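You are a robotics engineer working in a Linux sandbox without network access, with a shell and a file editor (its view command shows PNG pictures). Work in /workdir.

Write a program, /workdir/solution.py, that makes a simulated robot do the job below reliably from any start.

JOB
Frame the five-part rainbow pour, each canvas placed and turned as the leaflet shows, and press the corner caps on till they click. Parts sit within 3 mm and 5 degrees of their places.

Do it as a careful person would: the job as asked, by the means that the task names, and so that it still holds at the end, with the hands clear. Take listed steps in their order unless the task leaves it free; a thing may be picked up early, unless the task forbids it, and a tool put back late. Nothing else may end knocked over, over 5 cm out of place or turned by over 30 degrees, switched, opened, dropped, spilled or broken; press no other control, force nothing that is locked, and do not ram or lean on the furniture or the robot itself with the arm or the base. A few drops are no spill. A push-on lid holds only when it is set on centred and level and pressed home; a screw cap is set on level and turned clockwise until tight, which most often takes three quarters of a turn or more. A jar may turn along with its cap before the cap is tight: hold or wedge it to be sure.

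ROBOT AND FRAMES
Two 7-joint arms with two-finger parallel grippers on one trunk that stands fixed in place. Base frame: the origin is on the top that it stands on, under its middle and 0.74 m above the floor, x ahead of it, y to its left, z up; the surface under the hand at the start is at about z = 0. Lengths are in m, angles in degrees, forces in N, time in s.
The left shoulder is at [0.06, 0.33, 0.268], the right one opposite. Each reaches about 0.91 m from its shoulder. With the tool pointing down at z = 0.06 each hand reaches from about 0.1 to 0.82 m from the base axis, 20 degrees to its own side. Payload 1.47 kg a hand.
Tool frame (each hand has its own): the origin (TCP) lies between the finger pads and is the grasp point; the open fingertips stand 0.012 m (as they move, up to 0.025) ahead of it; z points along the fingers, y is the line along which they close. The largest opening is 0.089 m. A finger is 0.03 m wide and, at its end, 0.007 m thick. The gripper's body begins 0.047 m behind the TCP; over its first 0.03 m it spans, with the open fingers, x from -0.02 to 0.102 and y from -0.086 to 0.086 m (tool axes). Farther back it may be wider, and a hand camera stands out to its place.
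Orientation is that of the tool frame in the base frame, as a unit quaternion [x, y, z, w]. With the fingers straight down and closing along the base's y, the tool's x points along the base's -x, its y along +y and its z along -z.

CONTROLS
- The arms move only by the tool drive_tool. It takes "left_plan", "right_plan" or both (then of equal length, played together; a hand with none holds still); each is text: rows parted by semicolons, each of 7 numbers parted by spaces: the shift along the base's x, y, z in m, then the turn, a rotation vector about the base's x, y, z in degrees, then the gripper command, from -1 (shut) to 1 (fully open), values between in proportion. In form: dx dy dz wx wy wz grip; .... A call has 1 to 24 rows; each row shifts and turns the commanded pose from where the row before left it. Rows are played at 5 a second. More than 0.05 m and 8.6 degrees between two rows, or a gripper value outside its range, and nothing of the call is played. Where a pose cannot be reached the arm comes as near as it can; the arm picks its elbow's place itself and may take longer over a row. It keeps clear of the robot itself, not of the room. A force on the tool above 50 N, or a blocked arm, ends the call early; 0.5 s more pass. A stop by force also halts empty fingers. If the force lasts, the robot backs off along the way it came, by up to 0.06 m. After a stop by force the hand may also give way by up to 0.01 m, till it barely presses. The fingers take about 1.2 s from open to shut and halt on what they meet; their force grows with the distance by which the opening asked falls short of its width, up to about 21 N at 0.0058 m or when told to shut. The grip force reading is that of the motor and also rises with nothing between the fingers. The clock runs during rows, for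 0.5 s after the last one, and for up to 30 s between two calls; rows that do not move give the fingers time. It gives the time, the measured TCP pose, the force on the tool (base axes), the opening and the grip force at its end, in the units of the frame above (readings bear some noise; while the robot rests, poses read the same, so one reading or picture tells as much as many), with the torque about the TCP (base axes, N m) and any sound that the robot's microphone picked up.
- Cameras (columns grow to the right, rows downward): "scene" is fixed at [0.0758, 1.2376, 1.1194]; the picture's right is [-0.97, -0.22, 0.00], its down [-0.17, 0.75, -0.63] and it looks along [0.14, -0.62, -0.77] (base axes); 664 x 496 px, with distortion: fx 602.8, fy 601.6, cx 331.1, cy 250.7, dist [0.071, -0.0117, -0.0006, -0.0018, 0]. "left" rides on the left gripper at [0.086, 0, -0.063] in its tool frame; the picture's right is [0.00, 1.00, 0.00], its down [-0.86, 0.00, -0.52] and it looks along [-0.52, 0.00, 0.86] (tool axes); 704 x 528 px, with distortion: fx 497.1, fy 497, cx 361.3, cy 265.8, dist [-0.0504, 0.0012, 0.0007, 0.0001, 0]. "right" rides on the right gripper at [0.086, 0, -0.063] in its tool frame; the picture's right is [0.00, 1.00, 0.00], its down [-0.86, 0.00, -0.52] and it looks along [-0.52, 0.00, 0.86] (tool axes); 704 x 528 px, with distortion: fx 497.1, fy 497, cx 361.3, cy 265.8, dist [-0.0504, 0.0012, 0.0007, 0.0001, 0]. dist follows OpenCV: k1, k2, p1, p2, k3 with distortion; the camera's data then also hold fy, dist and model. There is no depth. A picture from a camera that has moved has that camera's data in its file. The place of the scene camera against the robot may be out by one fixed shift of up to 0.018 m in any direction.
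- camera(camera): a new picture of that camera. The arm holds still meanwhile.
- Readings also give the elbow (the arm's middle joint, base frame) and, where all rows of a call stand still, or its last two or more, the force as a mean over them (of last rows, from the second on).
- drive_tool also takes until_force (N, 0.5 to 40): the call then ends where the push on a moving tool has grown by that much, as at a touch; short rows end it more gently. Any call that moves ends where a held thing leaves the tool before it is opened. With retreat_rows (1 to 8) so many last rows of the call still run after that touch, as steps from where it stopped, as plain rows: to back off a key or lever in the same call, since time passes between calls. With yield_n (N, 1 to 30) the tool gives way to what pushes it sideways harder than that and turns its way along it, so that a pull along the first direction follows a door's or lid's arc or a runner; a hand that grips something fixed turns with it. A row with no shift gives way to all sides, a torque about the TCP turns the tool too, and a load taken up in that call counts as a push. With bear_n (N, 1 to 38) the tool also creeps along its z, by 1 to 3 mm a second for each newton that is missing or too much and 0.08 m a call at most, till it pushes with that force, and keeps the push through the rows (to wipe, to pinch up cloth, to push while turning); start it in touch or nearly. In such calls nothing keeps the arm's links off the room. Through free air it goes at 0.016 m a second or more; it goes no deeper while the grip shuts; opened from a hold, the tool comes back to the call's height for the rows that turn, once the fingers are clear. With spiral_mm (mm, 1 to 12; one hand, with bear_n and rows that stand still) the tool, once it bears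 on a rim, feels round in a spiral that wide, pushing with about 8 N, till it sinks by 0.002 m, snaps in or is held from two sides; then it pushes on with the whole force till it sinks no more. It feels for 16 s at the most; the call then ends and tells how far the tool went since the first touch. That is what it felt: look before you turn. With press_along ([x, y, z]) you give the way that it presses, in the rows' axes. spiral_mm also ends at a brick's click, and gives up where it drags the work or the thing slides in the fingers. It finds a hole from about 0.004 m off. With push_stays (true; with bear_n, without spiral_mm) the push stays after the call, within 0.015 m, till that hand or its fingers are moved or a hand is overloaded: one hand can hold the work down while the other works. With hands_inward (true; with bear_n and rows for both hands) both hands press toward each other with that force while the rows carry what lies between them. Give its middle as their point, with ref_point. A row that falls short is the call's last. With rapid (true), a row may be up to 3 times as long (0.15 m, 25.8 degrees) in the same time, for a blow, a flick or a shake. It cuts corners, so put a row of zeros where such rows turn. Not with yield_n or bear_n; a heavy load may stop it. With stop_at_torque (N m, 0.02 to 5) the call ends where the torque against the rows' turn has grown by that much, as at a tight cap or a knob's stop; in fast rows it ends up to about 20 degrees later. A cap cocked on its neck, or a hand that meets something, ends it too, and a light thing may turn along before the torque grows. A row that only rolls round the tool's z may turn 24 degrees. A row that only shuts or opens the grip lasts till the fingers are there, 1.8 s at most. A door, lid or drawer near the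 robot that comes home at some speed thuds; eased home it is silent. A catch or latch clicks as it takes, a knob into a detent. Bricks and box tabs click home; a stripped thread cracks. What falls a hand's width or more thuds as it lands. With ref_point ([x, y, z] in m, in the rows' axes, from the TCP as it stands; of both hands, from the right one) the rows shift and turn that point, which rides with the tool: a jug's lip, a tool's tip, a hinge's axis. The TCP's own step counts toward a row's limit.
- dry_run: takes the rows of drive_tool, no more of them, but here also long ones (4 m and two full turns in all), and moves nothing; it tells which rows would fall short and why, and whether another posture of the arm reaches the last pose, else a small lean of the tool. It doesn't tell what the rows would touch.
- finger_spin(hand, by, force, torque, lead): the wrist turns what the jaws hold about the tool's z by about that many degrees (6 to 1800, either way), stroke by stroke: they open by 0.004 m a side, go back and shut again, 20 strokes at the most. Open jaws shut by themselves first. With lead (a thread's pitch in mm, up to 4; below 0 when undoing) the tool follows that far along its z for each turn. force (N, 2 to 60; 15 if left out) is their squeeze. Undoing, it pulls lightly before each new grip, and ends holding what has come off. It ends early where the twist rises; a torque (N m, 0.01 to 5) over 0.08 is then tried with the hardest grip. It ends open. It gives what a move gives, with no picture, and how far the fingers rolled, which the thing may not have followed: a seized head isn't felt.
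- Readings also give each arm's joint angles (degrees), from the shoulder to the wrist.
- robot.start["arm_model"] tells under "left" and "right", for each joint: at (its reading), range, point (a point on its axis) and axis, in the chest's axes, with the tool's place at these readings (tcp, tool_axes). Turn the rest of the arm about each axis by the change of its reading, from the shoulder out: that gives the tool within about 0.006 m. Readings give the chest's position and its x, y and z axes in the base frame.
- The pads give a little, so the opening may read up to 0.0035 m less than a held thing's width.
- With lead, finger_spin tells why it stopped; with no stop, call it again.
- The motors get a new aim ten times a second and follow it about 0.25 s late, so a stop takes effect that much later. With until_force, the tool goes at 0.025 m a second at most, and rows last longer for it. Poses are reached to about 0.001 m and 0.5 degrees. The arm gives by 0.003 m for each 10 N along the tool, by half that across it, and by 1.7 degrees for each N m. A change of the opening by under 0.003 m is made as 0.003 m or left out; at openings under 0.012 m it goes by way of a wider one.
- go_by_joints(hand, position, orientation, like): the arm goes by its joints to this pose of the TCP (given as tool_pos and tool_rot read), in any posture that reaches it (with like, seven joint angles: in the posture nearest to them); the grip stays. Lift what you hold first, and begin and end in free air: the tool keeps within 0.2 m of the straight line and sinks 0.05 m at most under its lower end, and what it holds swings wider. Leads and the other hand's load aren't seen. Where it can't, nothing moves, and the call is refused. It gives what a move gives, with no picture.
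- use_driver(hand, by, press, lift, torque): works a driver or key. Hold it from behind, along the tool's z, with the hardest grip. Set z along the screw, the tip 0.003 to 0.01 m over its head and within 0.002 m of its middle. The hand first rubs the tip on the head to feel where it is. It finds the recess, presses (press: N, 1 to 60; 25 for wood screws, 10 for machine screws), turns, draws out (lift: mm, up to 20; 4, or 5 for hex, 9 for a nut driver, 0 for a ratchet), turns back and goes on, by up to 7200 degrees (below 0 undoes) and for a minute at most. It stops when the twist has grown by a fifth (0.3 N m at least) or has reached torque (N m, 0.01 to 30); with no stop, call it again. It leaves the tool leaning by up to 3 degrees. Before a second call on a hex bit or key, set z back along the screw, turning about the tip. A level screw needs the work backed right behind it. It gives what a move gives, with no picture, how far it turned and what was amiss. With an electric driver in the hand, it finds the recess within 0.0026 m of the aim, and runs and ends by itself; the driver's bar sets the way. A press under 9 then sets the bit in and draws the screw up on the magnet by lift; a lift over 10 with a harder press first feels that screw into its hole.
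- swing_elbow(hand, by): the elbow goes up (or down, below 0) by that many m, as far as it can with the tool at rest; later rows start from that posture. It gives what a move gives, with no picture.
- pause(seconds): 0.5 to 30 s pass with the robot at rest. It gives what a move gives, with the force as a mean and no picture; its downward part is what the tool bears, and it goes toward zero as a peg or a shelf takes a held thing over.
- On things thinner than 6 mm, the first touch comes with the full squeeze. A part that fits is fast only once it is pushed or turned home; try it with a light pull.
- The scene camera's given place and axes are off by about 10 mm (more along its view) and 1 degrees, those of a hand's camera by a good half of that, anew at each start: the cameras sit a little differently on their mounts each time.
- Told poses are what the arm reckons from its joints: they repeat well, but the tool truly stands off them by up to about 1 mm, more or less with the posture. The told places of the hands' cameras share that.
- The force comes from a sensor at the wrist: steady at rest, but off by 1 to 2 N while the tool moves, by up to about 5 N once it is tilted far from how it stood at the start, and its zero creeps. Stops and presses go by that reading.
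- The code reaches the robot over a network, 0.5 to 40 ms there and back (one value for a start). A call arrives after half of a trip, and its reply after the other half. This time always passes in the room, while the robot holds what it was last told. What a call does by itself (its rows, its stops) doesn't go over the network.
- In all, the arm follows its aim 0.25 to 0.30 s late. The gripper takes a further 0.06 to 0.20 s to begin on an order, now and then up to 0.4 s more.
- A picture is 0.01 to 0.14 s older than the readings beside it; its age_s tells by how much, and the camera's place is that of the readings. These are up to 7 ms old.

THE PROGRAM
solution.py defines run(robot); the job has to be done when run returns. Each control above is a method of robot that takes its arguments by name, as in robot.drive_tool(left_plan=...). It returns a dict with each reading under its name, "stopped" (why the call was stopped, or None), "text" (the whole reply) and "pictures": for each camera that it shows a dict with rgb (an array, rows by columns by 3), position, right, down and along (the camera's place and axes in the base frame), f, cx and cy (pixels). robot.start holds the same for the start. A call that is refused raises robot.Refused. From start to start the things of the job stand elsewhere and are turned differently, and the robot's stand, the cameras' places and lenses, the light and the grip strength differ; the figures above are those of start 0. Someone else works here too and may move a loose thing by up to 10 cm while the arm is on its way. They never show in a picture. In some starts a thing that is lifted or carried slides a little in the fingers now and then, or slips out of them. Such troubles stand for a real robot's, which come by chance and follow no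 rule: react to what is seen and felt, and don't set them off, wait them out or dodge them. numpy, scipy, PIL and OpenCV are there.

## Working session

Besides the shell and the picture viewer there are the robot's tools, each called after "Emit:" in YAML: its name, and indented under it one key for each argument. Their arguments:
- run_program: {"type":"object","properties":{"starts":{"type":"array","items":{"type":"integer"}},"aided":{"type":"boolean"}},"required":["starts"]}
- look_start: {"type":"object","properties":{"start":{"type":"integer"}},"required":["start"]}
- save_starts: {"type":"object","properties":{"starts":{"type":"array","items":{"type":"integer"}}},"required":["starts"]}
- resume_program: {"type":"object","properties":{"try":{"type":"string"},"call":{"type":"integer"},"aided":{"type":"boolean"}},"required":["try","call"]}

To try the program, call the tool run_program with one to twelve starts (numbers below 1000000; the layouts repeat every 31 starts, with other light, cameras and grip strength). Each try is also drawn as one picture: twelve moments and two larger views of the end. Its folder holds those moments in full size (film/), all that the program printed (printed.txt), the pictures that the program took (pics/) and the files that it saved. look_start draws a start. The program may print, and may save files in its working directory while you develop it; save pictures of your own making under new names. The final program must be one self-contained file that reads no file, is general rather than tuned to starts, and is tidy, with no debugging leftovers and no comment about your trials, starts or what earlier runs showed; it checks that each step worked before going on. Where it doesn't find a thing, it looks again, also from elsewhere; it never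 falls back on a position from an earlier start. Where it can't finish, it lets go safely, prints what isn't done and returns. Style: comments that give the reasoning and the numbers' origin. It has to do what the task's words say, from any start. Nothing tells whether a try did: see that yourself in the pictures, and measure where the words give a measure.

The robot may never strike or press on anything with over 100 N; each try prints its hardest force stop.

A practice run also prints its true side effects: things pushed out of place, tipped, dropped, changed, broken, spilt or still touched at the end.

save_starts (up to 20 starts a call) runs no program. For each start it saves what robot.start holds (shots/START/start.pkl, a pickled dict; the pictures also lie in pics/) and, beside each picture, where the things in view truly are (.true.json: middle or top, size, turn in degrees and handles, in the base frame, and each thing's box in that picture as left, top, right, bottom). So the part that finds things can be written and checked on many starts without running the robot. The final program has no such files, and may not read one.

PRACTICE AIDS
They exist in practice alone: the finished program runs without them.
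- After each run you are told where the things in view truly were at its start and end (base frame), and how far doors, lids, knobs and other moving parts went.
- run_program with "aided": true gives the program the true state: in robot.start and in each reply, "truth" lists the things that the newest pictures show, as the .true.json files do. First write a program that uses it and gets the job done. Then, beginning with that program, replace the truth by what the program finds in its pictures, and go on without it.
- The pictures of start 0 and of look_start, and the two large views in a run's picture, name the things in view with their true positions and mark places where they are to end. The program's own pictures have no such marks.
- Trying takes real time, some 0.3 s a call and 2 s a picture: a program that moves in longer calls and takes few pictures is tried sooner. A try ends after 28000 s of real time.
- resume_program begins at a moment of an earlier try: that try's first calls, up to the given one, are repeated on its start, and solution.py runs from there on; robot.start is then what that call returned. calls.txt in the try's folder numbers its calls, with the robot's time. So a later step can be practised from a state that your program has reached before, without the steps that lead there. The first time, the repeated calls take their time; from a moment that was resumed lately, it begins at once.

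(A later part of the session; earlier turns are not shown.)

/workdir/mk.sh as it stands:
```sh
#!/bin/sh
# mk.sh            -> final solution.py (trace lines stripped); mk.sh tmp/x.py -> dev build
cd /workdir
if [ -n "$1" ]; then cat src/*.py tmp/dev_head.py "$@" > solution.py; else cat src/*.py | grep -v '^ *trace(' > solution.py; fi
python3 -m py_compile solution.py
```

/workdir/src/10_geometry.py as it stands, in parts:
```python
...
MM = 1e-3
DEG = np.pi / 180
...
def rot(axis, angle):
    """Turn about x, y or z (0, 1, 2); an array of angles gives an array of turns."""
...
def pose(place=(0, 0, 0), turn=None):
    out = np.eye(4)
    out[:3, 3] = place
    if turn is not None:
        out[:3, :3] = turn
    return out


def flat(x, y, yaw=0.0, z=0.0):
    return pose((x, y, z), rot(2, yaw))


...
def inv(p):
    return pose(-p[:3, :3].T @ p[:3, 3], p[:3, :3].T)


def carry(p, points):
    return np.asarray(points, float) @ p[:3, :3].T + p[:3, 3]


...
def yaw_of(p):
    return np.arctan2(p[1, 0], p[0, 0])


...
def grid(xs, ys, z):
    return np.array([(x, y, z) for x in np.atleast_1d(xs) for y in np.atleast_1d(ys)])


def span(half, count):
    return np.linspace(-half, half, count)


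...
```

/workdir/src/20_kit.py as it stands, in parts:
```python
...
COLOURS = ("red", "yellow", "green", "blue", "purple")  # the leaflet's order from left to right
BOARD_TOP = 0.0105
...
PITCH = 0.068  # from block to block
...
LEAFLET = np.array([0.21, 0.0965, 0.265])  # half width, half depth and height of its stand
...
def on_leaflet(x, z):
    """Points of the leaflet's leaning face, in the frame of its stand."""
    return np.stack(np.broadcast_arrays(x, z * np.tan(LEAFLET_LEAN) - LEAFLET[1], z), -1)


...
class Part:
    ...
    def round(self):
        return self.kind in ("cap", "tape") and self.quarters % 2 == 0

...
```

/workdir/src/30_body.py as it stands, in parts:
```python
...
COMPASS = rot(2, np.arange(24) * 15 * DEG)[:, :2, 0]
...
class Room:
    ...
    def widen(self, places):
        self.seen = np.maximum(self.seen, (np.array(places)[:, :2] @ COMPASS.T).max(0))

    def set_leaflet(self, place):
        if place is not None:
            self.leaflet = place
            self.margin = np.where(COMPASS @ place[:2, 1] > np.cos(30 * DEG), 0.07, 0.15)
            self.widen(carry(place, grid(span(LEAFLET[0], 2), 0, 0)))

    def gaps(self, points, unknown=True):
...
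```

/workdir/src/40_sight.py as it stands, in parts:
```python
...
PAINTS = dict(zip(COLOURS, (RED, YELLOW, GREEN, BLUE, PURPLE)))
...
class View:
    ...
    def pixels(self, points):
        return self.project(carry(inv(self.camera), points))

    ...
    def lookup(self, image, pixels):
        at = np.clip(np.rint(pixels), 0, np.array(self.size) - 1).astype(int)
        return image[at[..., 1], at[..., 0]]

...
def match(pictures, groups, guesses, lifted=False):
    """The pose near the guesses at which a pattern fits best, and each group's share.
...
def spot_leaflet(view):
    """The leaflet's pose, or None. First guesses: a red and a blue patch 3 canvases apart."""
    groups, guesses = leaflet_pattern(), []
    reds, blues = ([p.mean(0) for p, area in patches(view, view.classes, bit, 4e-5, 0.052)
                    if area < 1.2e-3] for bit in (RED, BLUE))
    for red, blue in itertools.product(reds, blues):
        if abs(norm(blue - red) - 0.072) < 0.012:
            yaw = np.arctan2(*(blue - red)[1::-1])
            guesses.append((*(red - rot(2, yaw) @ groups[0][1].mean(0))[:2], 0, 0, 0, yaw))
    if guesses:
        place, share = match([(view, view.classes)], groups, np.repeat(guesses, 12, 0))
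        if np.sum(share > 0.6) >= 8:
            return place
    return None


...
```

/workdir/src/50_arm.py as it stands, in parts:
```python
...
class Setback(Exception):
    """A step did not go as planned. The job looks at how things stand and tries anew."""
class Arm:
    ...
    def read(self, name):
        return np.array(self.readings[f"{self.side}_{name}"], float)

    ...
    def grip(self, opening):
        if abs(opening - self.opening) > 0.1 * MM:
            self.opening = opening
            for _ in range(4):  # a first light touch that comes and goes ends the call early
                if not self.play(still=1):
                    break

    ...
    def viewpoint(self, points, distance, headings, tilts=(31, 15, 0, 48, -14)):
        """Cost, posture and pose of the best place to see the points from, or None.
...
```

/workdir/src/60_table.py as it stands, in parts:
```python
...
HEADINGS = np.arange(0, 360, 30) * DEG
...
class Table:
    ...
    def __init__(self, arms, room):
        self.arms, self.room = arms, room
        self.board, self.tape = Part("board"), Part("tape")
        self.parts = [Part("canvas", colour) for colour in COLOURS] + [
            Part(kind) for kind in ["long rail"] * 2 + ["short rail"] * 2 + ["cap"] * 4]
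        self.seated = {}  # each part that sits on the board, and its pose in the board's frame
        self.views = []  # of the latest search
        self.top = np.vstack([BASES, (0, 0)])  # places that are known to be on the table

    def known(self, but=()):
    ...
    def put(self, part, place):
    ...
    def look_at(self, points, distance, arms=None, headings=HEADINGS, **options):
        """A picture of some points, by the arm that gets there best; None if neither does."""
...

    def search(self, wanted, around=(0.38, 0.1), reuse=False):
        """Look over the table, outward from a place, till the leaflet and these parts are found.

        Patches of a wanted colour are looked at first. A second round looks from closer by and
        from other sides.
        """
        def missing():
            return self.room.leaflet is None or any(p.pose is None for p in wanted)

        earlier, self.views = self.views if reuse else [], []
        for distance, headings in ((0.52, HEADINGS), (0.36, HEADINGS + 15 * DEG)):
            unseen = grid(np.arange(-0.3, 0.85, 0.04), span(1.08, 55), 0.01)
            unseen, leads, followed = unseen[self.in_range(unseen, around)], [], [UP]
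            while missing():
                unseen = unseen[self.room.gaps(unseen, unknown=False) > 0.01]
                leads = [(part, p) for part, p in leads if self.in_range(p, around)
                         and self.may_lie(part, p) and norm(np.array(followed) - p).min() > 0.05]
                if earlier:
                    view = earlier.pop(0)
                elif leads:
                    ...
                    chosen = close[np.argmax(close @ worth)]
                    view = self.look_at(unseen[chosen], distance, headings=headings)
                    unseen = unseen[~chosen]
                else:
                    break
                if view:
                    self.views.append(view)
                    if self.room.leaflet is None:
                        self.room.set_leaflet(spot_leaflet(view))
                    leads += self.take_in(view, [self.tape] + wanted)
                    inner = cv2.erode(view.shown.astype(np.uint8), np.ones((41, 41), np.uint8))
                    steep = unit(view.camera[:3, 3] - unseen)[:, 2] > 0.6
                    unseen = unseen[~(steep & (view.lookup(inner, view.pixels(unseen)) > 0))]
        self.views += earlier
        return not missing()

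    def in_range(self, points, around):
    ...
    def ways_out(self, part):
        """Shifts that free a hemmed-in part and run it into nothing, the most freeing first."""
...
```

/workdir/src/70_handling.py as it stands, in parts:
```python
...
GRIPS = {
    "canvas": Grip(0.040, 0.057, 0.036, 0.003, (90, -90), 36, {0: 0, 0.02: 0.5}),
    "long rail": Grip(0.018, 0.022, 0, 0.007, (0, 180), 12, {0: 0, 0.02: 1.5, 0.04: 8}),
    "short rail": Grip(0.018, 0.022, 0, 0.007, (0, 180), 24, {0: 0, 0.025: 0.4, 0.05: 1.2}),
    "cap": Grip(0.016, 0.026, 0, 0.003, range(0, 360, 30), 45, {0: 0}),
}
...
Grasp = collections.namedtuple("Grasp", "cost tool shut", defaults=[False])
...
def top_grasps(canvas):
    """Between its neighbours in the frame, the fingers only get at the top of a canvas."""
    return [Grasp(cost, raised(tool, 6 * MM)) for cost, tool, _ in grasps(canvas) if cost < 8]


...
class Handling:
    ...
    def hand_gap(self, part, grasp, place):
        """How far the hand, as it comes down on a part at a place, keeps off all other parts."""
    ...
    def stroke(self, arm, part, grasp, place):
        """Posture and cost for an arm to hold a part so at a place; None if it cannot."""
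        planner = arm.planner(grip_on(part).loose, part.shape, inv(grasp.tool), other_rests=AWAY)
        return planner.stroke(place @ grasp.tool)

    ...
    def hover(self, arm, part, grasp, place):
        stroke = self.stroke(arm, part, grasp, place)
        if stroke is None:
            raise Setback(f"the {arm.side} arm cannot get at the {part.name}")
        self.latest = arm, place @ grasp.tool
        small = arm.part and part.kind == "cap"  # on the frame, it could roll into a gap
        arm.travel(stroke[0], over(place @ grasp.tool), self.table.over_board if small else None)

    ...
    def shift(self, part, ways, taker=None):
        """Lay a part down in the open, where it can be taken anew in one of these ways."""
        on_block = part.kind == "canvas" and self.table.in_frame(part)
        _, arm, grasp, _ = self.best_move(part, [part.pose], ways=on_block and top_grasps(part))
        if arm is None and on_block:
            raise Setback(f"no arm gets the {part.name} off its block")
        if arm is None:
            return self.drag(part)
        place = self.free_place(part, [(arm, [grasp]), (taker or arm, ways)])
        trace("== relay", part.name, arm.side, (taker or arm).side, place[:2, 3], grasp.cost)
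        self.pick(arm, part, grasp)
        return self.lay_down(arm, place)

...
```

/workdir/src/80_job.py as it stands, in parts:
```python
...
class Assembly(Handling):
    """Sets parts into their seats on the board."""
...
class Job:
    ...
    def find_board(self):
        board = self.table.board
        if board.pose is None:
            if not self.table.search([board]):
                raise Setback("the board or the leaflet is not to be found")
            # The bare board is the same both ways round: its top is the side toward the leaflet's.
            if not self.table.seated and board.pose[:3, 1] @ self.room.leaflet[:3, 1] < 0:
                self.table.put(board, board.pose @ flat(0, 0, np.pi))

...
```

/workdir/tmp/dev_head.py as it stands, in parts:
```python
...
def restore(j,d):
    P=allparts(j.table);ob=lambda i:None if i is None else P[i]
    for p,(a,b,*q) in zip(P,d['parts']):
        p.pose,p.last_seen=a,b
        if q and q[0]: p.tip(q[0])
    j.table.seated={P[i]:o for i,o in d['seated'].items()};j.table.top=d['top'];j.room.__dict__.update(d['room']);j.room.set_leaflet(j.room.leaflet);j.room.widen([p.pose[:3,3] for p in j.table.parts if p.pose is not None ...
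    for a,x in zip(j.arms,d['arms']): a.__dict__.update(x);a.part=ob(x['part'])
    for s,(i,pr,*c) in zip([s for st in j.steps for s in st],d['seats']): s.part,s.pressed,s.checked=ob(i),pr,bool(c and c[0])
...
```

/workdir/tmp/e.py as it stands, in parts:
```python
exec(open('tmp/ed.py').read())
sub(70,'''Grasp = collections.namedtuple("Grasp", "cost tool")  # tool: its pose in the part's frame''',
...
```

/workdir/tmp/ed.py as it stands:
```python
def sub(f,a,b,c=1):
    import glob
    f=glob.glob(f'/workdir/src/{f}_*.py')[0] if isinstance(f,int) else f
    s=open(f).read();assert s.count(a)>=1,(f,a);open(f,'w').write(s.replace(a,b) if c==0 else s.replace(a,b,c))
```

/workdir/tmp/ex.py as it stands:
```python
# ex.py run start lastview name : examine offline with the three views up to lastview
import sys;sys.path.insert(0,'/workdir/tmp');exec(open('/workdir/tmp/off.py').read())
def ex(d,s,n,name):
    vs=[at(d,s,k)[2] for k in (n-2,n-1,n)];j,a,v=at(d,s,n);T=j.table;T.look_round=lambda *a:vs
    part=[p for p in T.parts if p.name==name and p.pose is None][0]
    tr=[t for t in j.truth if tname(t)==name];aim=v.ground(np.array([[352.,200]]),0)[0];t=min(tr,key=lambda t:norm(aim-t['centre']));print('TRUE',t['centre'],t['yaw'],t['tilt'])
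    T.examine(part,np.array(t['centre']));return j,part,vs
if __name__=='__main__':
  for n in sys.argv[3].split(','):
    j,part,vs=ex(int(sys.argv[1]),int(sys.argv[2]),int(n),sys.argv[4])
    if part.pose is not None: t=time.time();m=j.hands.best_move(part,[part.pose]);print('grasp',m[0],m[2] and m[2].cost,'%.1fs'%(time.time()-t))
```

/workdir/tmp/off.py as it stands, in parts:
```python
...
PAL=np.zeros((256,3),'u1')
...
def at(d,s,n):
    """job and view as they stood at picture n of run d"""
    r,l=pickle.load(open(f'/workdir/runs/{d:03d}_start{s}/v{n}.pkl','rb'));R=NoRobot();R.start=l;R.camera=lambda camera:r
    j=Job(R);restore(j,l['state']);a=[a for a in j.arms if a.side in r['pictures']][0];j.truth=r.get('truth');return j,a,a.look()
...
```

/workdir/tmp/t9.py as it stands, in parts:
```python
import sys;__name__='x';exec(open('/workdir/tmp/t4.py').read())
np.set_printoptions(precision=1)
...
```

View /workdir/tmp/a.png

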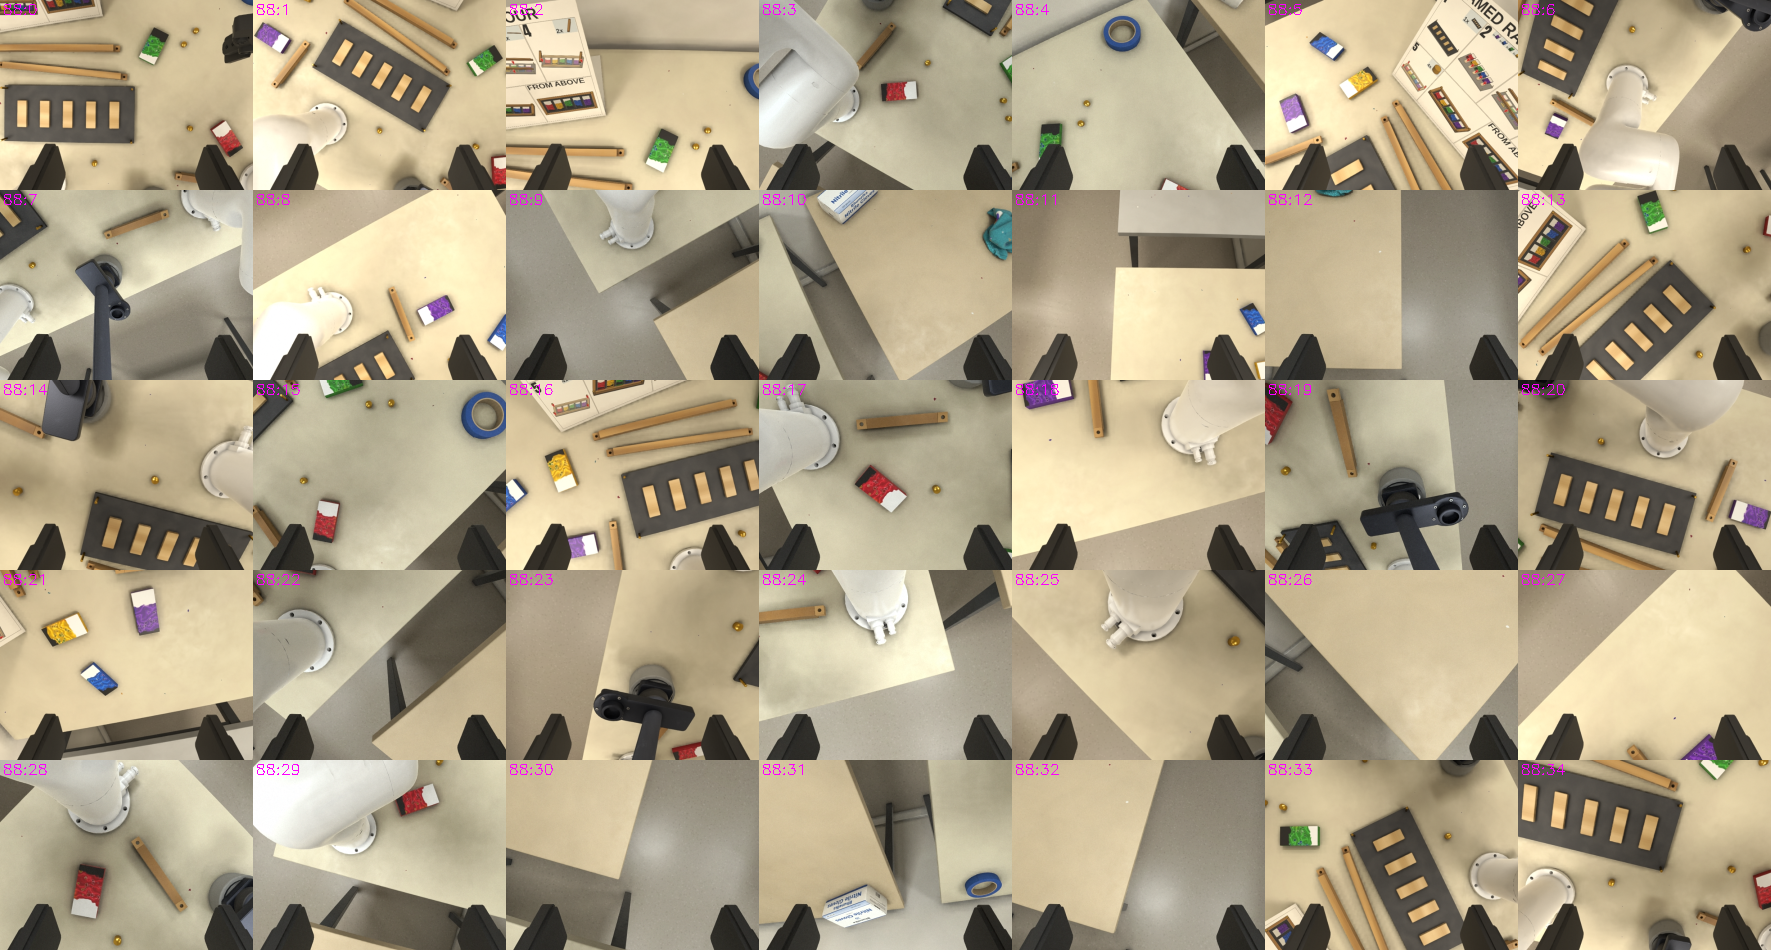

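```bash
cd /workdir && python3 - <<'E'
exec(open('tmp/ed.py').read())
sub(40,'''    """The leaflet's pose, or None. First guesses: a red and a blue patch 3 canvases apart."""''',
'''    """The leaflet's likeliest pose, and how many of the ten colours of its pattern show there.

    First guesses come from a red and a blue patch that are three drawn canvases apart.
    """''')
sub(40,'''    if guesses:
        place, share = match([(view, view.classes)], groups, np.repeat(guesses, 12, 0))
        if np.sum(share > 0.6) >= 8:
            return place
    return None
''','''    if not guesses:
        return None, 0
    place, share = match([(view, view.classes)], groups, np.repeat(guesses, 12, 0))
    return place, np.sum(share > 0.6)
''')
sub(30,'''        if place is not None:
            self.leaflet = place
            self.margin = np.where(COMPASS @ place[:2, 1] > np.cos(30 * DEG), 0.07, 0.15)
            self.widen(carry(place, grid(span(LEAFLET[0], 2), 0, 0)))
''','''        self.leaflet = place
        self.margin = np.where(COMPASS @ place[:2, 1] > np.cos(30 * DEG), 0.07, 0.15)
        self.widen(carry(place, grid(span(LEAFLET[0], 2), 0, 0)))
''')
sub('tmp/dev_head.py',"j.room.set_leaflet(j.room.leaflet);","j.room.leaflet is None or j.room.set_leaflet(j.room.leaflet);")
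sub(60,"                        self.room.set_leaflet(spot_leaflet(view))\n","                        self.find_leaflet(view)\n")
sub(60,'''    def search(self, wanted,''','''    def find_leaflet(self, view):
        """Spot the leaflet. If just one row of colours shows, the other is to its left or right."""
        place, colours_seen = spot_leaflet(view)
        for half_width in (0.2, 0.1):
            if 4 <= colours_seen < 8:
                view = self.look_at(carry(place, on_leaflet(0.126 + span(half_width, 5), 0.06)), 0.5)
                place, colours_seen = spot_leaflet(view) if view else (place, colours_seen)
        if colours_seen >= 8:
            self.room.set_leaflet(place)

    def search(self, wanted,''')
sub(60,'''        from other sides.
''','''        from other sides, and each search in vain changes the viewpoints of the next.
''')
sub(60,'''        for distance, headings in ((0.52, HEADINGS), (0.36, HEADINGS + 15 * DEG)):
''','''        for distance, turn in ((0.52 - 0.04 * (self.vain % 3), 0), (0.36, 15)):
            headings = HEADINGS + (turn + 7 * self.vain) * DEG
''')
sub(60,'''        self.views += earlier
''','''        self.views += earlier
        self.vain += missing()
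''')
sub(60,'''        self.views = []  # of the latest search
''','''        self.views = []  # of the latest search
        self.vain = 0  # searches that did not find everything
''')
sub(80,'''        if board.pose is None:
            if not self.table.search([board]):''','''        if board.pose is None or self.room.leaflet is None:
            if not self.table.search([board]):''')
sub(70,'''        if arm is None and on_block:
''','''        if arm is None and on_block and part.pose[2, 3] < BOARD_TOP + 2.5 * MM:  # it can't slide
''')
E
cat > tmp/t12.py <<'E'
import sys;__name__='x';exec(open('/workdir/tmp/t4.py').read())
for v in (0,1,2,5,13,16,21,33):
    j,a,view=at(59,88,v);p,n=spot_leaflet(view);o=None
    if n>=4:
        o=[a.viewpoint(carry(p, on_leaflet(0.126 + span(.2, 5), 0.06)),.5,HEADINGS) for a in j.arms];o=[x and round(x[0],1) for x in o]
    print(v,n,None if p is None else (p[:2,3],round(yaw_of(p)/DEG)),o)
j,a,view=at(59,81,29);T=j.table;b=T.parts[3];T.put(b,flat(.30774,.03985,-89.33*DEG,.01687)@pose(turn=rot(1,11.93*DEG)))
print([round(j.hands.hand_gap(b,g,b.pose)/MM,1) for g in top_grasps(b)],np.array(T.ways_out(b))[:4]/MM)
E
python3 tmp/t12.py
```

```text
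0 0 None None
1 0 None None
2 7 (array([0.62, 0.39]), -81) [np.float64(0.5), np.float64(0.8)]
5 4 (array([0.62, 0.52]), -90) [np.float64(0.5), np.float64(1.1)]
13 5 (array([0.62, 0.39]), -80) [np.float64(0.5), np.float64(0.9)]
16 0 None None
21 0 None None
33 0 None None
[np.float64(1.2), np.float64(1.2), np.float64(1.4), np.float64(1.0), np.float64(1.0), np.float64(1.4), np.float64(1.2), np.float64(1.3), np.float64(1.3), np.float64(1.2), np.float64(1.4), np.float64(1.4), np.float64(1.0), np.float64(1.1), np.float64(1.1), np.float64(1.0), np.float64(1.4), np.float64(1.4), np.float64(1.3), np.float64(1.3), np.float64(1.3), np.float64(1.3), np.float64(1.5), np.float64(1.4), np.float64(1.1), np.float64(1.1), np.float64(1.1), np.float64(1.1), np.float64(1.4), np.float64(1.5), np.float64(1.3), np.float64(1.3), np.float64(1.3), np.float64(1.3), np.float64(1.5), np.float64(1.4), np.float64(1.1), np.float64(1.1), np.float64(1.1), np.float64(1.1), np.float64(1.4), np.float64(1.5), np.float64(1.3), np.float64(1.3), np.float64(1.3), np.float64(1.3), np.float64(1.5), np.float64(1.4), np.float64(1.1), np.float64(1.1), np.float64(1.1), np.float64(1.1), np.float64(1.4), np.float64(1.5)] [[ -0.41  35.     0.  ]
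 [ 17.14  30.51   0.  ]
 [-17.85  30.1    0.  ]
 [ 30.1   17.85   0.  ]]
```

```bash
cd /workdir && cat > tmp/e_slip.py <<'E'
DROP={'canvas':1,'long rail':1,'short rail':1,'cap':0}
_si=Assembly.set_in;DN=collections.Counter();RNG=[]
def si(h,arm,seat,place):
    p=arm.part
    if DN[p]>=DROP[p.kind]: return _si(h,arm,seat,place)
    if not RNG: RNG.append(np.random.default_rng(int(abs(h.table.board.pose[0,3])*1e7)))
    DN[p]+=1;g=Grasp(0,inv(arm.hold))
    for _ in range(20):
        k=RNG[0].choice([.2,1]);x,y,w=RNG[0].normal(size=3)*k*(.04,.04,(12 if 'long' in p.kind else 25)*DEG);P=place@flat(x,y,w)
        if h.stroke(arm,p,g,P): break
    h.hover(arm,p,g,P);arm.grip(GRIPS[p.kind].loose);h.latest=None
    raise Setback('DROPPED %s %d %d %d'%(p.name,x/MM,y/MM,w/DEG))
Assembly.set_in=si
E
sed -i 's/L\[-6:\]/L[-3:]/' tmp/e_job.py; ./mk.sh tmp/e_job.py tmp/e_slip.py
```

```text
(no output)
```

Emit:
run_program:
  starts: [88,81,65,68]
  aided: true

```text
start 88: the program ran to its end; ended at 1175 s after 795 calls; force stops 0; side effects: none; picture: runs/060_start88/film.png
truly, at the start (base frame, m): frame backboard middle [0.27, 0.257, 0.02], turned -90.0 degrees; red mini canvas middle [0.199, -0.218, 0.008], turned -55.0 degrees; yellow mini canvas middle [0.402, 0.597, 0.008], turned 97.0 degrees; green mini canvas middle [0.473, 0.007, 0.008], turned 64.0 degrees; blue mini canvas middle [0.368, 0.758, 0.008], turned -155.0 degrees; purple mini canvas middle [0.203, 0.605, 0.008], turned 178.0 degrees; long frame rail middle [0.398, 0.279, 0.01], turned -95.0 degrees; short frame rail middle [0.162, 0.511, 0.01], turned -7.0 degrees; long frame rail middle [0.466, 0.302, 0.01], turned 90.0 degrees; short frame rail middle [0.076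, -0.143, 0.01], turned 80.0 degrees; corner cap middle [0.124, 0.18, 0.008], turned -29.0 degrees; corner cap middle [0.23, -0.105, 0.008], turned 128.0 degrees; corner cap middle [0.524, -0.122, 0.008], turned 142.0 degrees; corner cap middle [0.482, -0.084, 0.008], turned 7.0 degrees; frame leaflet middle [0.628, 0.382, 0.133], turned -81.0 degrees
truly, at the end (base frame, m): frame backboard middle [0.27, 0.257, 0.02], turned -90.0 degrees; red mini canvas middle [0.27, 0.393, 0.019], turned -90.0 degrees; yellow mini canvas middle [0.27, 0.325, 0.019], turned -90.0 degrees; green mini canvas middle [0.27, 0.257, 0.019], turned -90.0 degrees; blue mini canvas middle [0.27, 0.189, 0.019], turned -90.0 degrees; purple mini canvas middle [0.27, 0.121, 0.019], turned -90.0 degrees; long frame rail middle [0.345, 0.257, 0.021], turned -90.0 degrees; short frame rail middle [0.27, 0.071, 0.021], turned 0.0 degrees; long frame rail middle [0.194, 0.258, 0.021], turned 90.0 degrees; short frame rail middle [0.27, 0.443, 0.021], turned 0.0 degrees; corner cap middle [0.195, 0.443, 0.039], turned 5.0 degrees; corner cap middle [0.345, 0.443, 0.039], turned 65.0 degrees; corner cap middle [0.194, 0.071, 0.039], turned 107.0 degrees; corner cap middle [0.344, 0.071, 0.039], turned 129.0 degrees
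Setback: the short rail is no longer where it was
Setback: DROPPED short rail -26 17 3
The frame is finished. cpu 111

start 81: the program ran to its end; ended at 1324 s after 891 calls; force stops 0; side effects: none; picture: runs/060_start81/film.png
truly, at the start (base frame, m): frame backboard middle [0.308, 0.111, 0.02], turned -90.0 degrees; red mini canvas middle [0.477, -0.223, 0.008], turned 176.0 degrees; yellow mini canvas middle [0.094, 0.495, 0.008], turned -24.0 degrees; green mini canvas middle [0.317, -0.222, 0.008], turned 9.0 degrees; blue mini canvas middle [0.211, 0.553, 0.008], turned -120.0 degrees; purple mini canvas middle [0.354, 0.399, 0.008], turned -28.0 degrees; long frame rail middle [0.424, 0.049, 0.01], turned -91.0 degrees; short frame rail middle [0.131, 0.031, 0.01], turned 100.0 degrees; long frame rail middle [0.527, 0.175, 0.01], turned -96.0 degrees; short frame rail middle [0.111, -0.167, 0.01], turned 51.0 degrees; corner cap middle [0.293, -0.402, 0.008], turned 97.0 degrees; corner cap middle [0.508, -0.104, 0.008], turned -154.0 degrees; corner cap middle [0.553, -0.202, 0.008], turned -58.0 degrees; corner cap middle [0.553, -0.081, 0.008], turned 93.0 degrees; frame leaflet middle [0.698, 0.031, 0.133], turned -87.0 degrees
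truly, at the end (base frame, m): frame backboard middle [0.308, 0.111, 0.02], turned -89.0 degrees; red mini canvas middle [0.307, 0.246, 0.019], turned -89.0 degrees; yellow mini canvas middle [0.307, 0.179, 0.019], turned -89.0 degrees; green mini canvas middle [0.308, 0.111, 0.019], turned -89.0 degrees; blue mini canvas middle [0.309, 0.042, 0.019], turned -89.0 degrees; purple mini canvas middle [0.309, -0.025, 0.019], turned -89.0 degrees; long frame rail middle [0.232, 0.11, 0.021], turned 91.0 degrees; short frame rail middle [0.307, 0.297, 0.021], turned -180.0 degrees; long frame rail middle [0.384, 0.112, 0.021], turned 91.0 degrees; short frame rail middle [0.31, -0.075, 0.021], turned 0.0 degrees; corner cap middle [0.381, 0.297, 0.039], turned -1.0 degrees; corner cap middle [0.385, -0.075, 0.039], turned -152.0 degrees; corner cap middle [0.235, -0.076, 0.039], turned -116.0 degrees; corner cap middle [0.231, 0.296, 0.039], turned -73.0 degrees
Setback: DROPPED short rail -40 41 -36
Setback: DROPPED short rail -4 4 8
The frame is finished. cpu 124

start 65: the program ran to its end; ended at 1813 s after 1102 calls; force stops 0; side effects: none; picture: runs/060_start65/film.png
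truly, at the start (base frame, m): frame backboard middle [0.271, 0.179, 0.02], turned -106.0 degrees; red mini canvas middle [0.261, -0.228, 0.008], turned -107.0 degrees; yellow mini canvas middle [0.292, 0.555, 0.008], turned 107.0 degrees; green mini canvas middle [0.432, -0.215, 0.008], turned -101.0 degrees; blue mini canvas middle [0.441, 0.674, 0.008], turned 82.0 degrees; purple mini canvas middle [0.578, 0.472, 0.008], turned 52.0 degrees; long frame rail middle [0.443, 0.242, 0.01], turned -87.0 degrees; short frame rail middle [0.317, 0.441, 0.01], turned -6.0 degrees; long frame rail middle [0.487, 0.2, 0.01], turned -90.0 degrees; short frame rail middle [0.531, 0.017, 0.01], turned 88.0 degrees; corner cap middle [0.399, -0.097, 0.008], turned -67.0 degrees; corner cap middle [0.28, -0.097, 0.008], turned -174.0 degrees; corner cap middle [0.34, -0.065, 0.008], turned 155.0 degrees; corner cap middle [0.463, -0.151, 0.008], turned 128.0 degrees; frame leaflet middle [0.697, 0.091, 0.133], turned -90.0 degrees; masking tape middle [0.72, -0.36, 0.013], turned -70.0 degrees
truly, at the end (base frame, m): frame backboard middle [0.272, 0.18, 0.02], turned -106.0 degrees; red mini canvas middle [0.31, 0.31, 0.019], turned -106.0 degrees; yellow mini canvas middle [0.294, 0.244, 0.023], turned -108.0 degrees; green mini canvas middle [0.272, 0.179, 0.019], turned -106.0 degrees; long frame rail middle [0.443, 0.242, 0.01], turned -87.0 degrees; short frame rail middle [0.317, 0.441, 0.01], turned -6.0 degrees; long frame rail middle [0.487, 0.2, 0.01], turned -90.0 degrees; short frame rail middle [0.531, 0.017, 0.01], turned 88.0 degrees; corner cap middle [0.463, -0.151, 0.008], turned 128.0 degrees
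Setback: a yellow canvas is missing
Setback: a yellow canvas is missing
Not done: red canvas (not inspected), yellow canvas (not set in), green canvas (not inspected), blue canvas (n cpu 295

start 68: the program ran to its end; ended at 2061 s after 1381 calls; force stops 0; side effects: none; picture: runs/060_start68/film.png
truly, at the start (base frame, m): frame backboard middle [0.277, 0.223, 0.02], turned -90.0 degrees; red mini canvas middle [0.172, -0.118, 0.008], turned 94.0 degrees; yellow mini canvas middle [0.16, 0.501, 0.008], turned 98.0 degrees; green mini canvas middle [0.446, -0.042, 0.008], turned 25.0 degrees; blue mini canvas middle [0.269, 0.654, 0.008], turned 128.0 degrees; purple mini canvas middle [0.512, 0.615, 0.008], turned 125.0 degrees; long frame rail middle [0.447, 0.31, 0.01], turned 101.0 degrees; short frame rail middle [0.556, 0.535, 0.01], turned 179.0 degrees; long frame rail middle [0.531, 0.274, 0.01], turned -93.0 degrees; short frame rail middle [0.182, -0.038, 0.01], turned -1.0 degrees; corner cap middle [0.436, -0.207, 0.008], turned 170.0 degrees; corner cap middle [0.275, -0.171, 0.008], turned 118.0 degrees; corner cap middle [0.351, -0.318, 0.008], turned -107.0 degrees; corner cap middle [0.269, -0.257, 0.008], turned 28.0 degrees; frame leaflet middle [0.696, 0.186, 0.133], turned -89.0 degrees; masking tape middle [0.72, -0.36, 0.013], turned -70.0 degrees
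truly, at the end (base frame, m): frame backboard middle [0.277, 0.223, 0.02], turned -90.0 degrees; red mini canvas middle [0.276, 0.358, 0.019], turned -90.0 degrees; yellow mini canvas middle [0.277, 0.291, 0.019], turned -90.0 degrees; green mini canvas middle [0.277, 0.223, 0.019], turned -90.0 degrees; blue mini canvas middle [0.277, 0.154, 0.019], turned -90.0 degrees; purple mini canvas middle [0.277, 0.087, 0.019], turned -91.0 degrees; long frame rail middle [0.352, 0.223, 0.021], turned 90.0 degrees; short frame rail middle [0.277, 0.037, 0.021], turned 180.0 degrees; long frame rail middle [0.201, 0.223, 0.021], turned 90.0 degrees; short frame rail middle [0.277, 0.409, 0.021], turned 180.0 degrees; corner cap middle [0.351, 0.037, 0.039], turned 164.0 degrees; corner cap middle [0.352, 0.409, 0.039], turned 95.0 degrees; corner cap middle [0.201, 0.037, 0.039], turned 139.0 degrees; corner cap middle [0.202, 0.409, 0.039], turned -30.0 degrees
Setback: DROPPED short rail 5 0 2
Setback: the fingers did not close on the cap
The frame is finished. cpu 275
```

```bash
cd /workdir; cat > tmp/sl.sh <<'E'
#!/bin/sh
grep -v 'alone\|peck\|press\|above\| board [01]\| seat \| hold \| pin \|advance\|match\| down \[\|slid \|wide\|pushed' /workdir/runs/0$1_start$2/log.txt | sed 's/^ *//; s/  */ /g; s/\(\.[0-9]\)[0-9] \([0-9-]\)/\1 \2/g; s/Setback: //; s/ canvas//; s/examined/ex/' | cut -c1-${3:-64} | uniq | tr '\n' '|'; echo; echo
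E
chmod +x tmp/sl.sh; tmp/sl.sh 60 65 | cut -c1-2600; grep 'match yellow' runs/060_start65/log.txt | head -8 | cut -c1-120
```

```text
v15 == blue left 0.1 0.00|DROPPED blue 0 -5 -3|v20 ex 0.9 0 [248.7 121.5 18.39] -106.5 11.02|v20 == blue right 0.0 0.00|v24 == purple left 0.1 0.00|the fingers did not close on the purple|v29 ex 0.9 0 [611.6 391.8 0.52] 49.4 0.54|v29 == purple left 0.2 0.00|DROPPED purple -16 -36 3|v34 ex 0.3 0 [172.4 82.7 20.16] 75.5 13.83|v52 ex 0.3 0 [171.9 81.4 16.16] 74.7 10.04|REFUSED go_by_joints [0.0 0.3 0.8 ] [ 107. -36. 38. 92. -103. 13|a purple is not to be found|v81 ex 0.3 0 [171.8 81.4 16.51] 74.9 9.74|REFUSED go_by_joints [ 0.2 -0.1 0.58] [ 51. 14. 2. 42. -36. 165.|A viewpoint is left out: right arm: it fell short of its aim|v104 ex 0.3 0 [172.4 81.5 15.63] 74.4 9.96|a purple is not to be found|v133 ex 0.3 0 [171.8 81.3 16.52] 75.0 9.70|v158 ex 0.3 0 [154.7 93.8 1.56] 76.1 37.80|a purple is not to be found|v182 == green right 0.2 0.00|DROPPED green 4 -13 -1|v187 ex 0.9 0 [257.2 176.5 18.27] -108.8 11.02|v187 relay? inf inf 0.25|v187 == drag green right [11.3 33.1 0. ] 0.00|v191 ex 0.9 0 [259.3 183.7 15.59] -107.1 6.30|v191 == relay green right right [ 0.4 -0.25] 0.00|v193 == green right 0.2 0.00|v197 == yellow left 0.3 0.00|DROPPED yellow -8 4 4|v202 ex 0.3 0 [297.6 274.8 8.56] -10.5 16.44|v207 ex 0.5 0 [298.6 275.1 -3.26] -13.9 10.35|v224 ex 0.4 0 [297.8 275.4 7.63] -11.9 10.23|a yellow is not to be found|v253 ex 0.4 0 [296.1 275.8 7.55] -12.8 11.99|v273 ex 0.5 0 [278.6 279.5 9.63] -11.5 17.25|a yellow is not to be found|v302 ex 0.4 0 [295.7 276.1 5.24] -13.4 6.59|v326 ex 0.4 0 [296.8 275.7 9.6 ] -11.9 13.05|v332 ex 0.4 0 [304.1 277.9 -0.8 ] -2.2 11.58|a yellow is not to be found|v352 == red left 0.5 0.00|DROPPED red 12 4 -2|v357 ex 0.9 0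 [309.8 298.2 25.5 ] -106.6 11.84|v357 == red left 0.3 0.00|a yellow is missing|Not done: red (not inspected), yellow canvas (not set in), green|

   v202 match yellow canvas [289.48 271.86   2.57] 0.35 [0.56 0.96 1.   1.   0.97 1.  ]
   v207 match yellow canvas [292.7  273.34   7.97] 1.07 [0.8  0.99 1.   1.   0.93 1.  ]
   v224 match yellow canvas [292.59 272.09  11.97] 3.51 [0.68 1.   1.   1.   1.   1.  ]
   v253 match yellow canvas [288.98 271.84   2.99] 2.00 [0.57 0.97 0.98 1.   0.97 1.  ]
   v273 match yellow canvas [292.66 270.93  16.2 ] 1.70 [0.67 1.   1.   1.   1.   1.  ]
   v302 match yellow canvas [292.51 270.11  14.78] 4.18 [0.67 1.   1.   1.   1.   1.  ]
   v326 match yellow canvas [288.62 271.95   1.37] 1.66 [0.57 0.97 1.   1.   0.97 1.  ]
   v332 match yellow canvas [287.72 271.35   2.38] 4.87 [0.54 0.86 1.   1.   0.97 1.  ]
```

```bash
cd /workdir && tmp/sl.sh 60 68 52
```

```text
v17 == purple left 0.1 0.00|DROPPED purple -3 -30 -4|v22 ex 0.3 0 [214.3 93.9 16.19] 85.9 8.99|v42 ex 0.2 0 [213.6 94.1 17.12] 85.9 9.26|v58 ex 0.2 0 [214.1 94.4 15.75] 85.8 7.66|a purple is not to be found|v76 ex 0.2 0 [216.2 98.3 8.02] 87.2 6.66|v89 ex 0.7 0 [245.3 92.4 17.62] -94.0 8.58|v89 == relay purple left left [0.3 0.6 ] 0.00|v91 == purple left 0.0 0.00|v95 == blue left 0.1 0.00|DROPPED blue 37 23 8|v100 ex 0.8 0 [298.5 121.5 25.02] -80.7 12.11|v100 == blue left 0.3 0.00|v104 == green right 0.3 0.00|DROPPED green 10 50 38|v109 ex 0.3 0 [355.4 231.4 16.71] -55.3 10.36|REFUSED go_by_joints [ 0.1 -0.3 0.48] [ 116. -48. -2|v130 ex 0.4 0 [380.0 248.0 13.52] -55.7 7.84|a green is not to be found|v159 ex 0.3 0 [354.7 231.5 16.58] -55.1 10.47|REFUSED go_by_joints [ 0.0 -0.3 0.62] [ 170. -22. 15|v183 ex 0.3 0 [366.9 239.8 14.05] -55.0 10.72|a green is not to be found|v213 ex 0.3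 0 [364.9 240.7 13.93] -59.4 19.23|v233 ex 0.9 0 [330.2 214.8 21. ] -55.3 10.42|v233 == green left 0.4 0.00|v237 == red left 1.7 0.50|DROPPED red 28 1 -27|v242 ex 0.9 0 [281.6 329.9 19.47] -117.8 0.41|v242 == red left 1.1 0.50|v246 relay? 4.1 1.3 0.83|v246 == yellow left 4.1 0.90|REFUSED go_by_joints [0.3 0.4 0.13] [ -59. -23. 15. |DROPPED yellow -93 -12 -27|v251 ex 0.9 0 [255.5 396.6 20.98] -111.4 25.29|v251 == yellow left 0.9 0.50|v258 == long rail left 0.0 0.00|DROPPED long rail 0 3 0|v264 ex 0.9 0 [347.3 223.0 34.55] 88.2 13.99|v264 == long rail left 0.3 0.00|the fingers met something on their way down to the l|v270 ex 0.9 0 [347.1 223.6 33.54] -91.8 14.19|v270 == long rail left 0.3 0.00|the fingers met something on their way down to the l|v276 ex 0.8 0 [347.2 223.6 32.17] -91.4 14.62|v276 == long rail left 0.8 0.00|the fingers met something on their way down to the l|v282 ex 0.9 0 [347.4 223.6 34.66] 88.2 13.52|v282 == long rail left 0.8 0.00|the fingers met something on their way down to the l|v288 ex 0.9 0 [347.1 223.2 34.88] 88.1 13.48|v288 == long rail right 0.8 0.00|v293 relay? 4.7 0.0 2.96|v293 == long rail left 4.7 4.20|DROPPED long rail 30 33 9|v299 ex 0.9 0 [238.3 175.5 26.81] 98.7 0.08|v299 relay? 3.1 0.1 2.96|v299 == long rail right 3.1 2.70|v307 == short rail left 0.1 0.00|DROPPED short rail -9 0 0|v312 ex 0.9 2 [269.4 2.8 -0.83] 3.6 0.25|v312 == turn short rail 2 left [0.4 0.27]|v318 ex 0.9 3 [474.6 260.8 -0.49] -0.9 0.57|v318 == turn short rail 3 left [0.4 0.27]|v324 ex 0.9 0 [474.6 261.7 -0.78] -179.6 0.24|v324 == short rail left 0.0 0.00|v328 == short rail left 0.8 0.00|DROPPED short rail 5 0 2|REFUSED go_by_joints [0.2 0.4 0.44] [-17. -55. -1. 1|v333 ex 0.8 3 [270.9 479.1 -1. ] -169.0 1.78|v333 == turn short rail 3 left [0.3 0.6 ]|v339 ex 0.9 0 [360.8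 589.4 -0.55] 45.0 0.13|v339 == short rail left 0.6 0.00|v346 == cap right 0.0 0.00|v351 == cap right 0.0 0.00|v356 == cap left 0.2 0.00|the fingers did not close on the cap|v361 ex 0.8 0 [ 312.8 -234.0 -0.67] -39.2 1.23|v361 == cap left 0.4 0.00|v366 == cap left 2.5 0.90|The frame is finished.|
```

```bash
cd /workdir; cat > tmp/t12.py <<'E'
import sys;__name__='x';exec(open('/workdir/tmp/t4.py').read())
rows=[]
for r,s,v in ((60,68,256),):
    j,a,view=at(r,s,v);T=j.table
    X,Y=np.meshgrid(np.arange(-.17,.17,.0004),np.arange(.06,-.06,-.0004));P=carry(T.board.pose,np.stack([X,Y,0*X+.0265],-1));u=view.pixels(P)
    for im in (view.lookup(view.rgb,u)[...,::-1].copy(),PAL[view.lookup(view.classes,u)&255].copy()):
        for y in range(-50,51,10): cv2.line(im,(0,int((60-y)*2.5)),(15,int((60-y)*2.5)),(0,255,255) if y else (0,0,255),1)
        rows.append(im)
    for k,c in enumerate(COLOURS):
        o=[]
        for x in (-21,-10,0,10,21):
            ys=np.arange(-50,50);cl=view.lookup(view.classes,view.pixels(carry(T.board.pose,grid((k-2)*PITCH+x*MM,ys*MM,.0265))));m=ys[(cl&PAINTS[c]>0)&(abs(ys)<48)];o.append((int(m.min()),int(m.max())))
        print(c,o)
cv2.imwrite('/workdir/tmp/a.png',np.vstack(rows))
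E
python3 tmp/t12.py; cat tmp/exall.py
```

```text
red [(-30, 22), (-32, 15), (-33, 13), (-35, 14), (-33, 17)]
yellow [(-34, 16), (-39, 18), (-39, 18), (-33, 18), (-30, 20)]
green [(-21, 26), (-19, 31), (-24, 32), (-24, 33), (-19, 35)]
blue [(-19, 28), (-30, 26), (-30, 22), (-39, 22), (-40, 23)]
purple [(-41, 21), (-38, 19), (-42, 19), (-43, 19), (-38, 19)]
import sys;sys.path.insert(0,'/workdir/tmp');__n=__name__;__name__='x';exec(open('/workdir/tmp/ex.py').read())
import glob,re,io,contextlib
for f in sorted(glob.glob('runs/0%s_*/log.txt'%sys.argv[1])):
    d,s=map(int,re.findall(r'\d+',f)[:2]);c=collections.Counter()
    for m in re.finditer(r'v(\d+) match ([a-z ]+) \[',open(f).read()):
        c[m[2]]+=1
        if c[m[2]]>2 or not re.search(sys.argv[2],m[2]): continue
        o=io.StringIO()
        try:
            with contextlib.redirect_stdout(o): ex(d,s,int(m[1]),m[2])
        except Exception as e: print(d,s,m[1],'ERR',repr(e)[:50]);continue
        L=re.sub(' +',' ',o.getvalue()).strip().split('\n');print(d,s,m[1],m[2],L[0][4:],'|',L[-1][14:])
```

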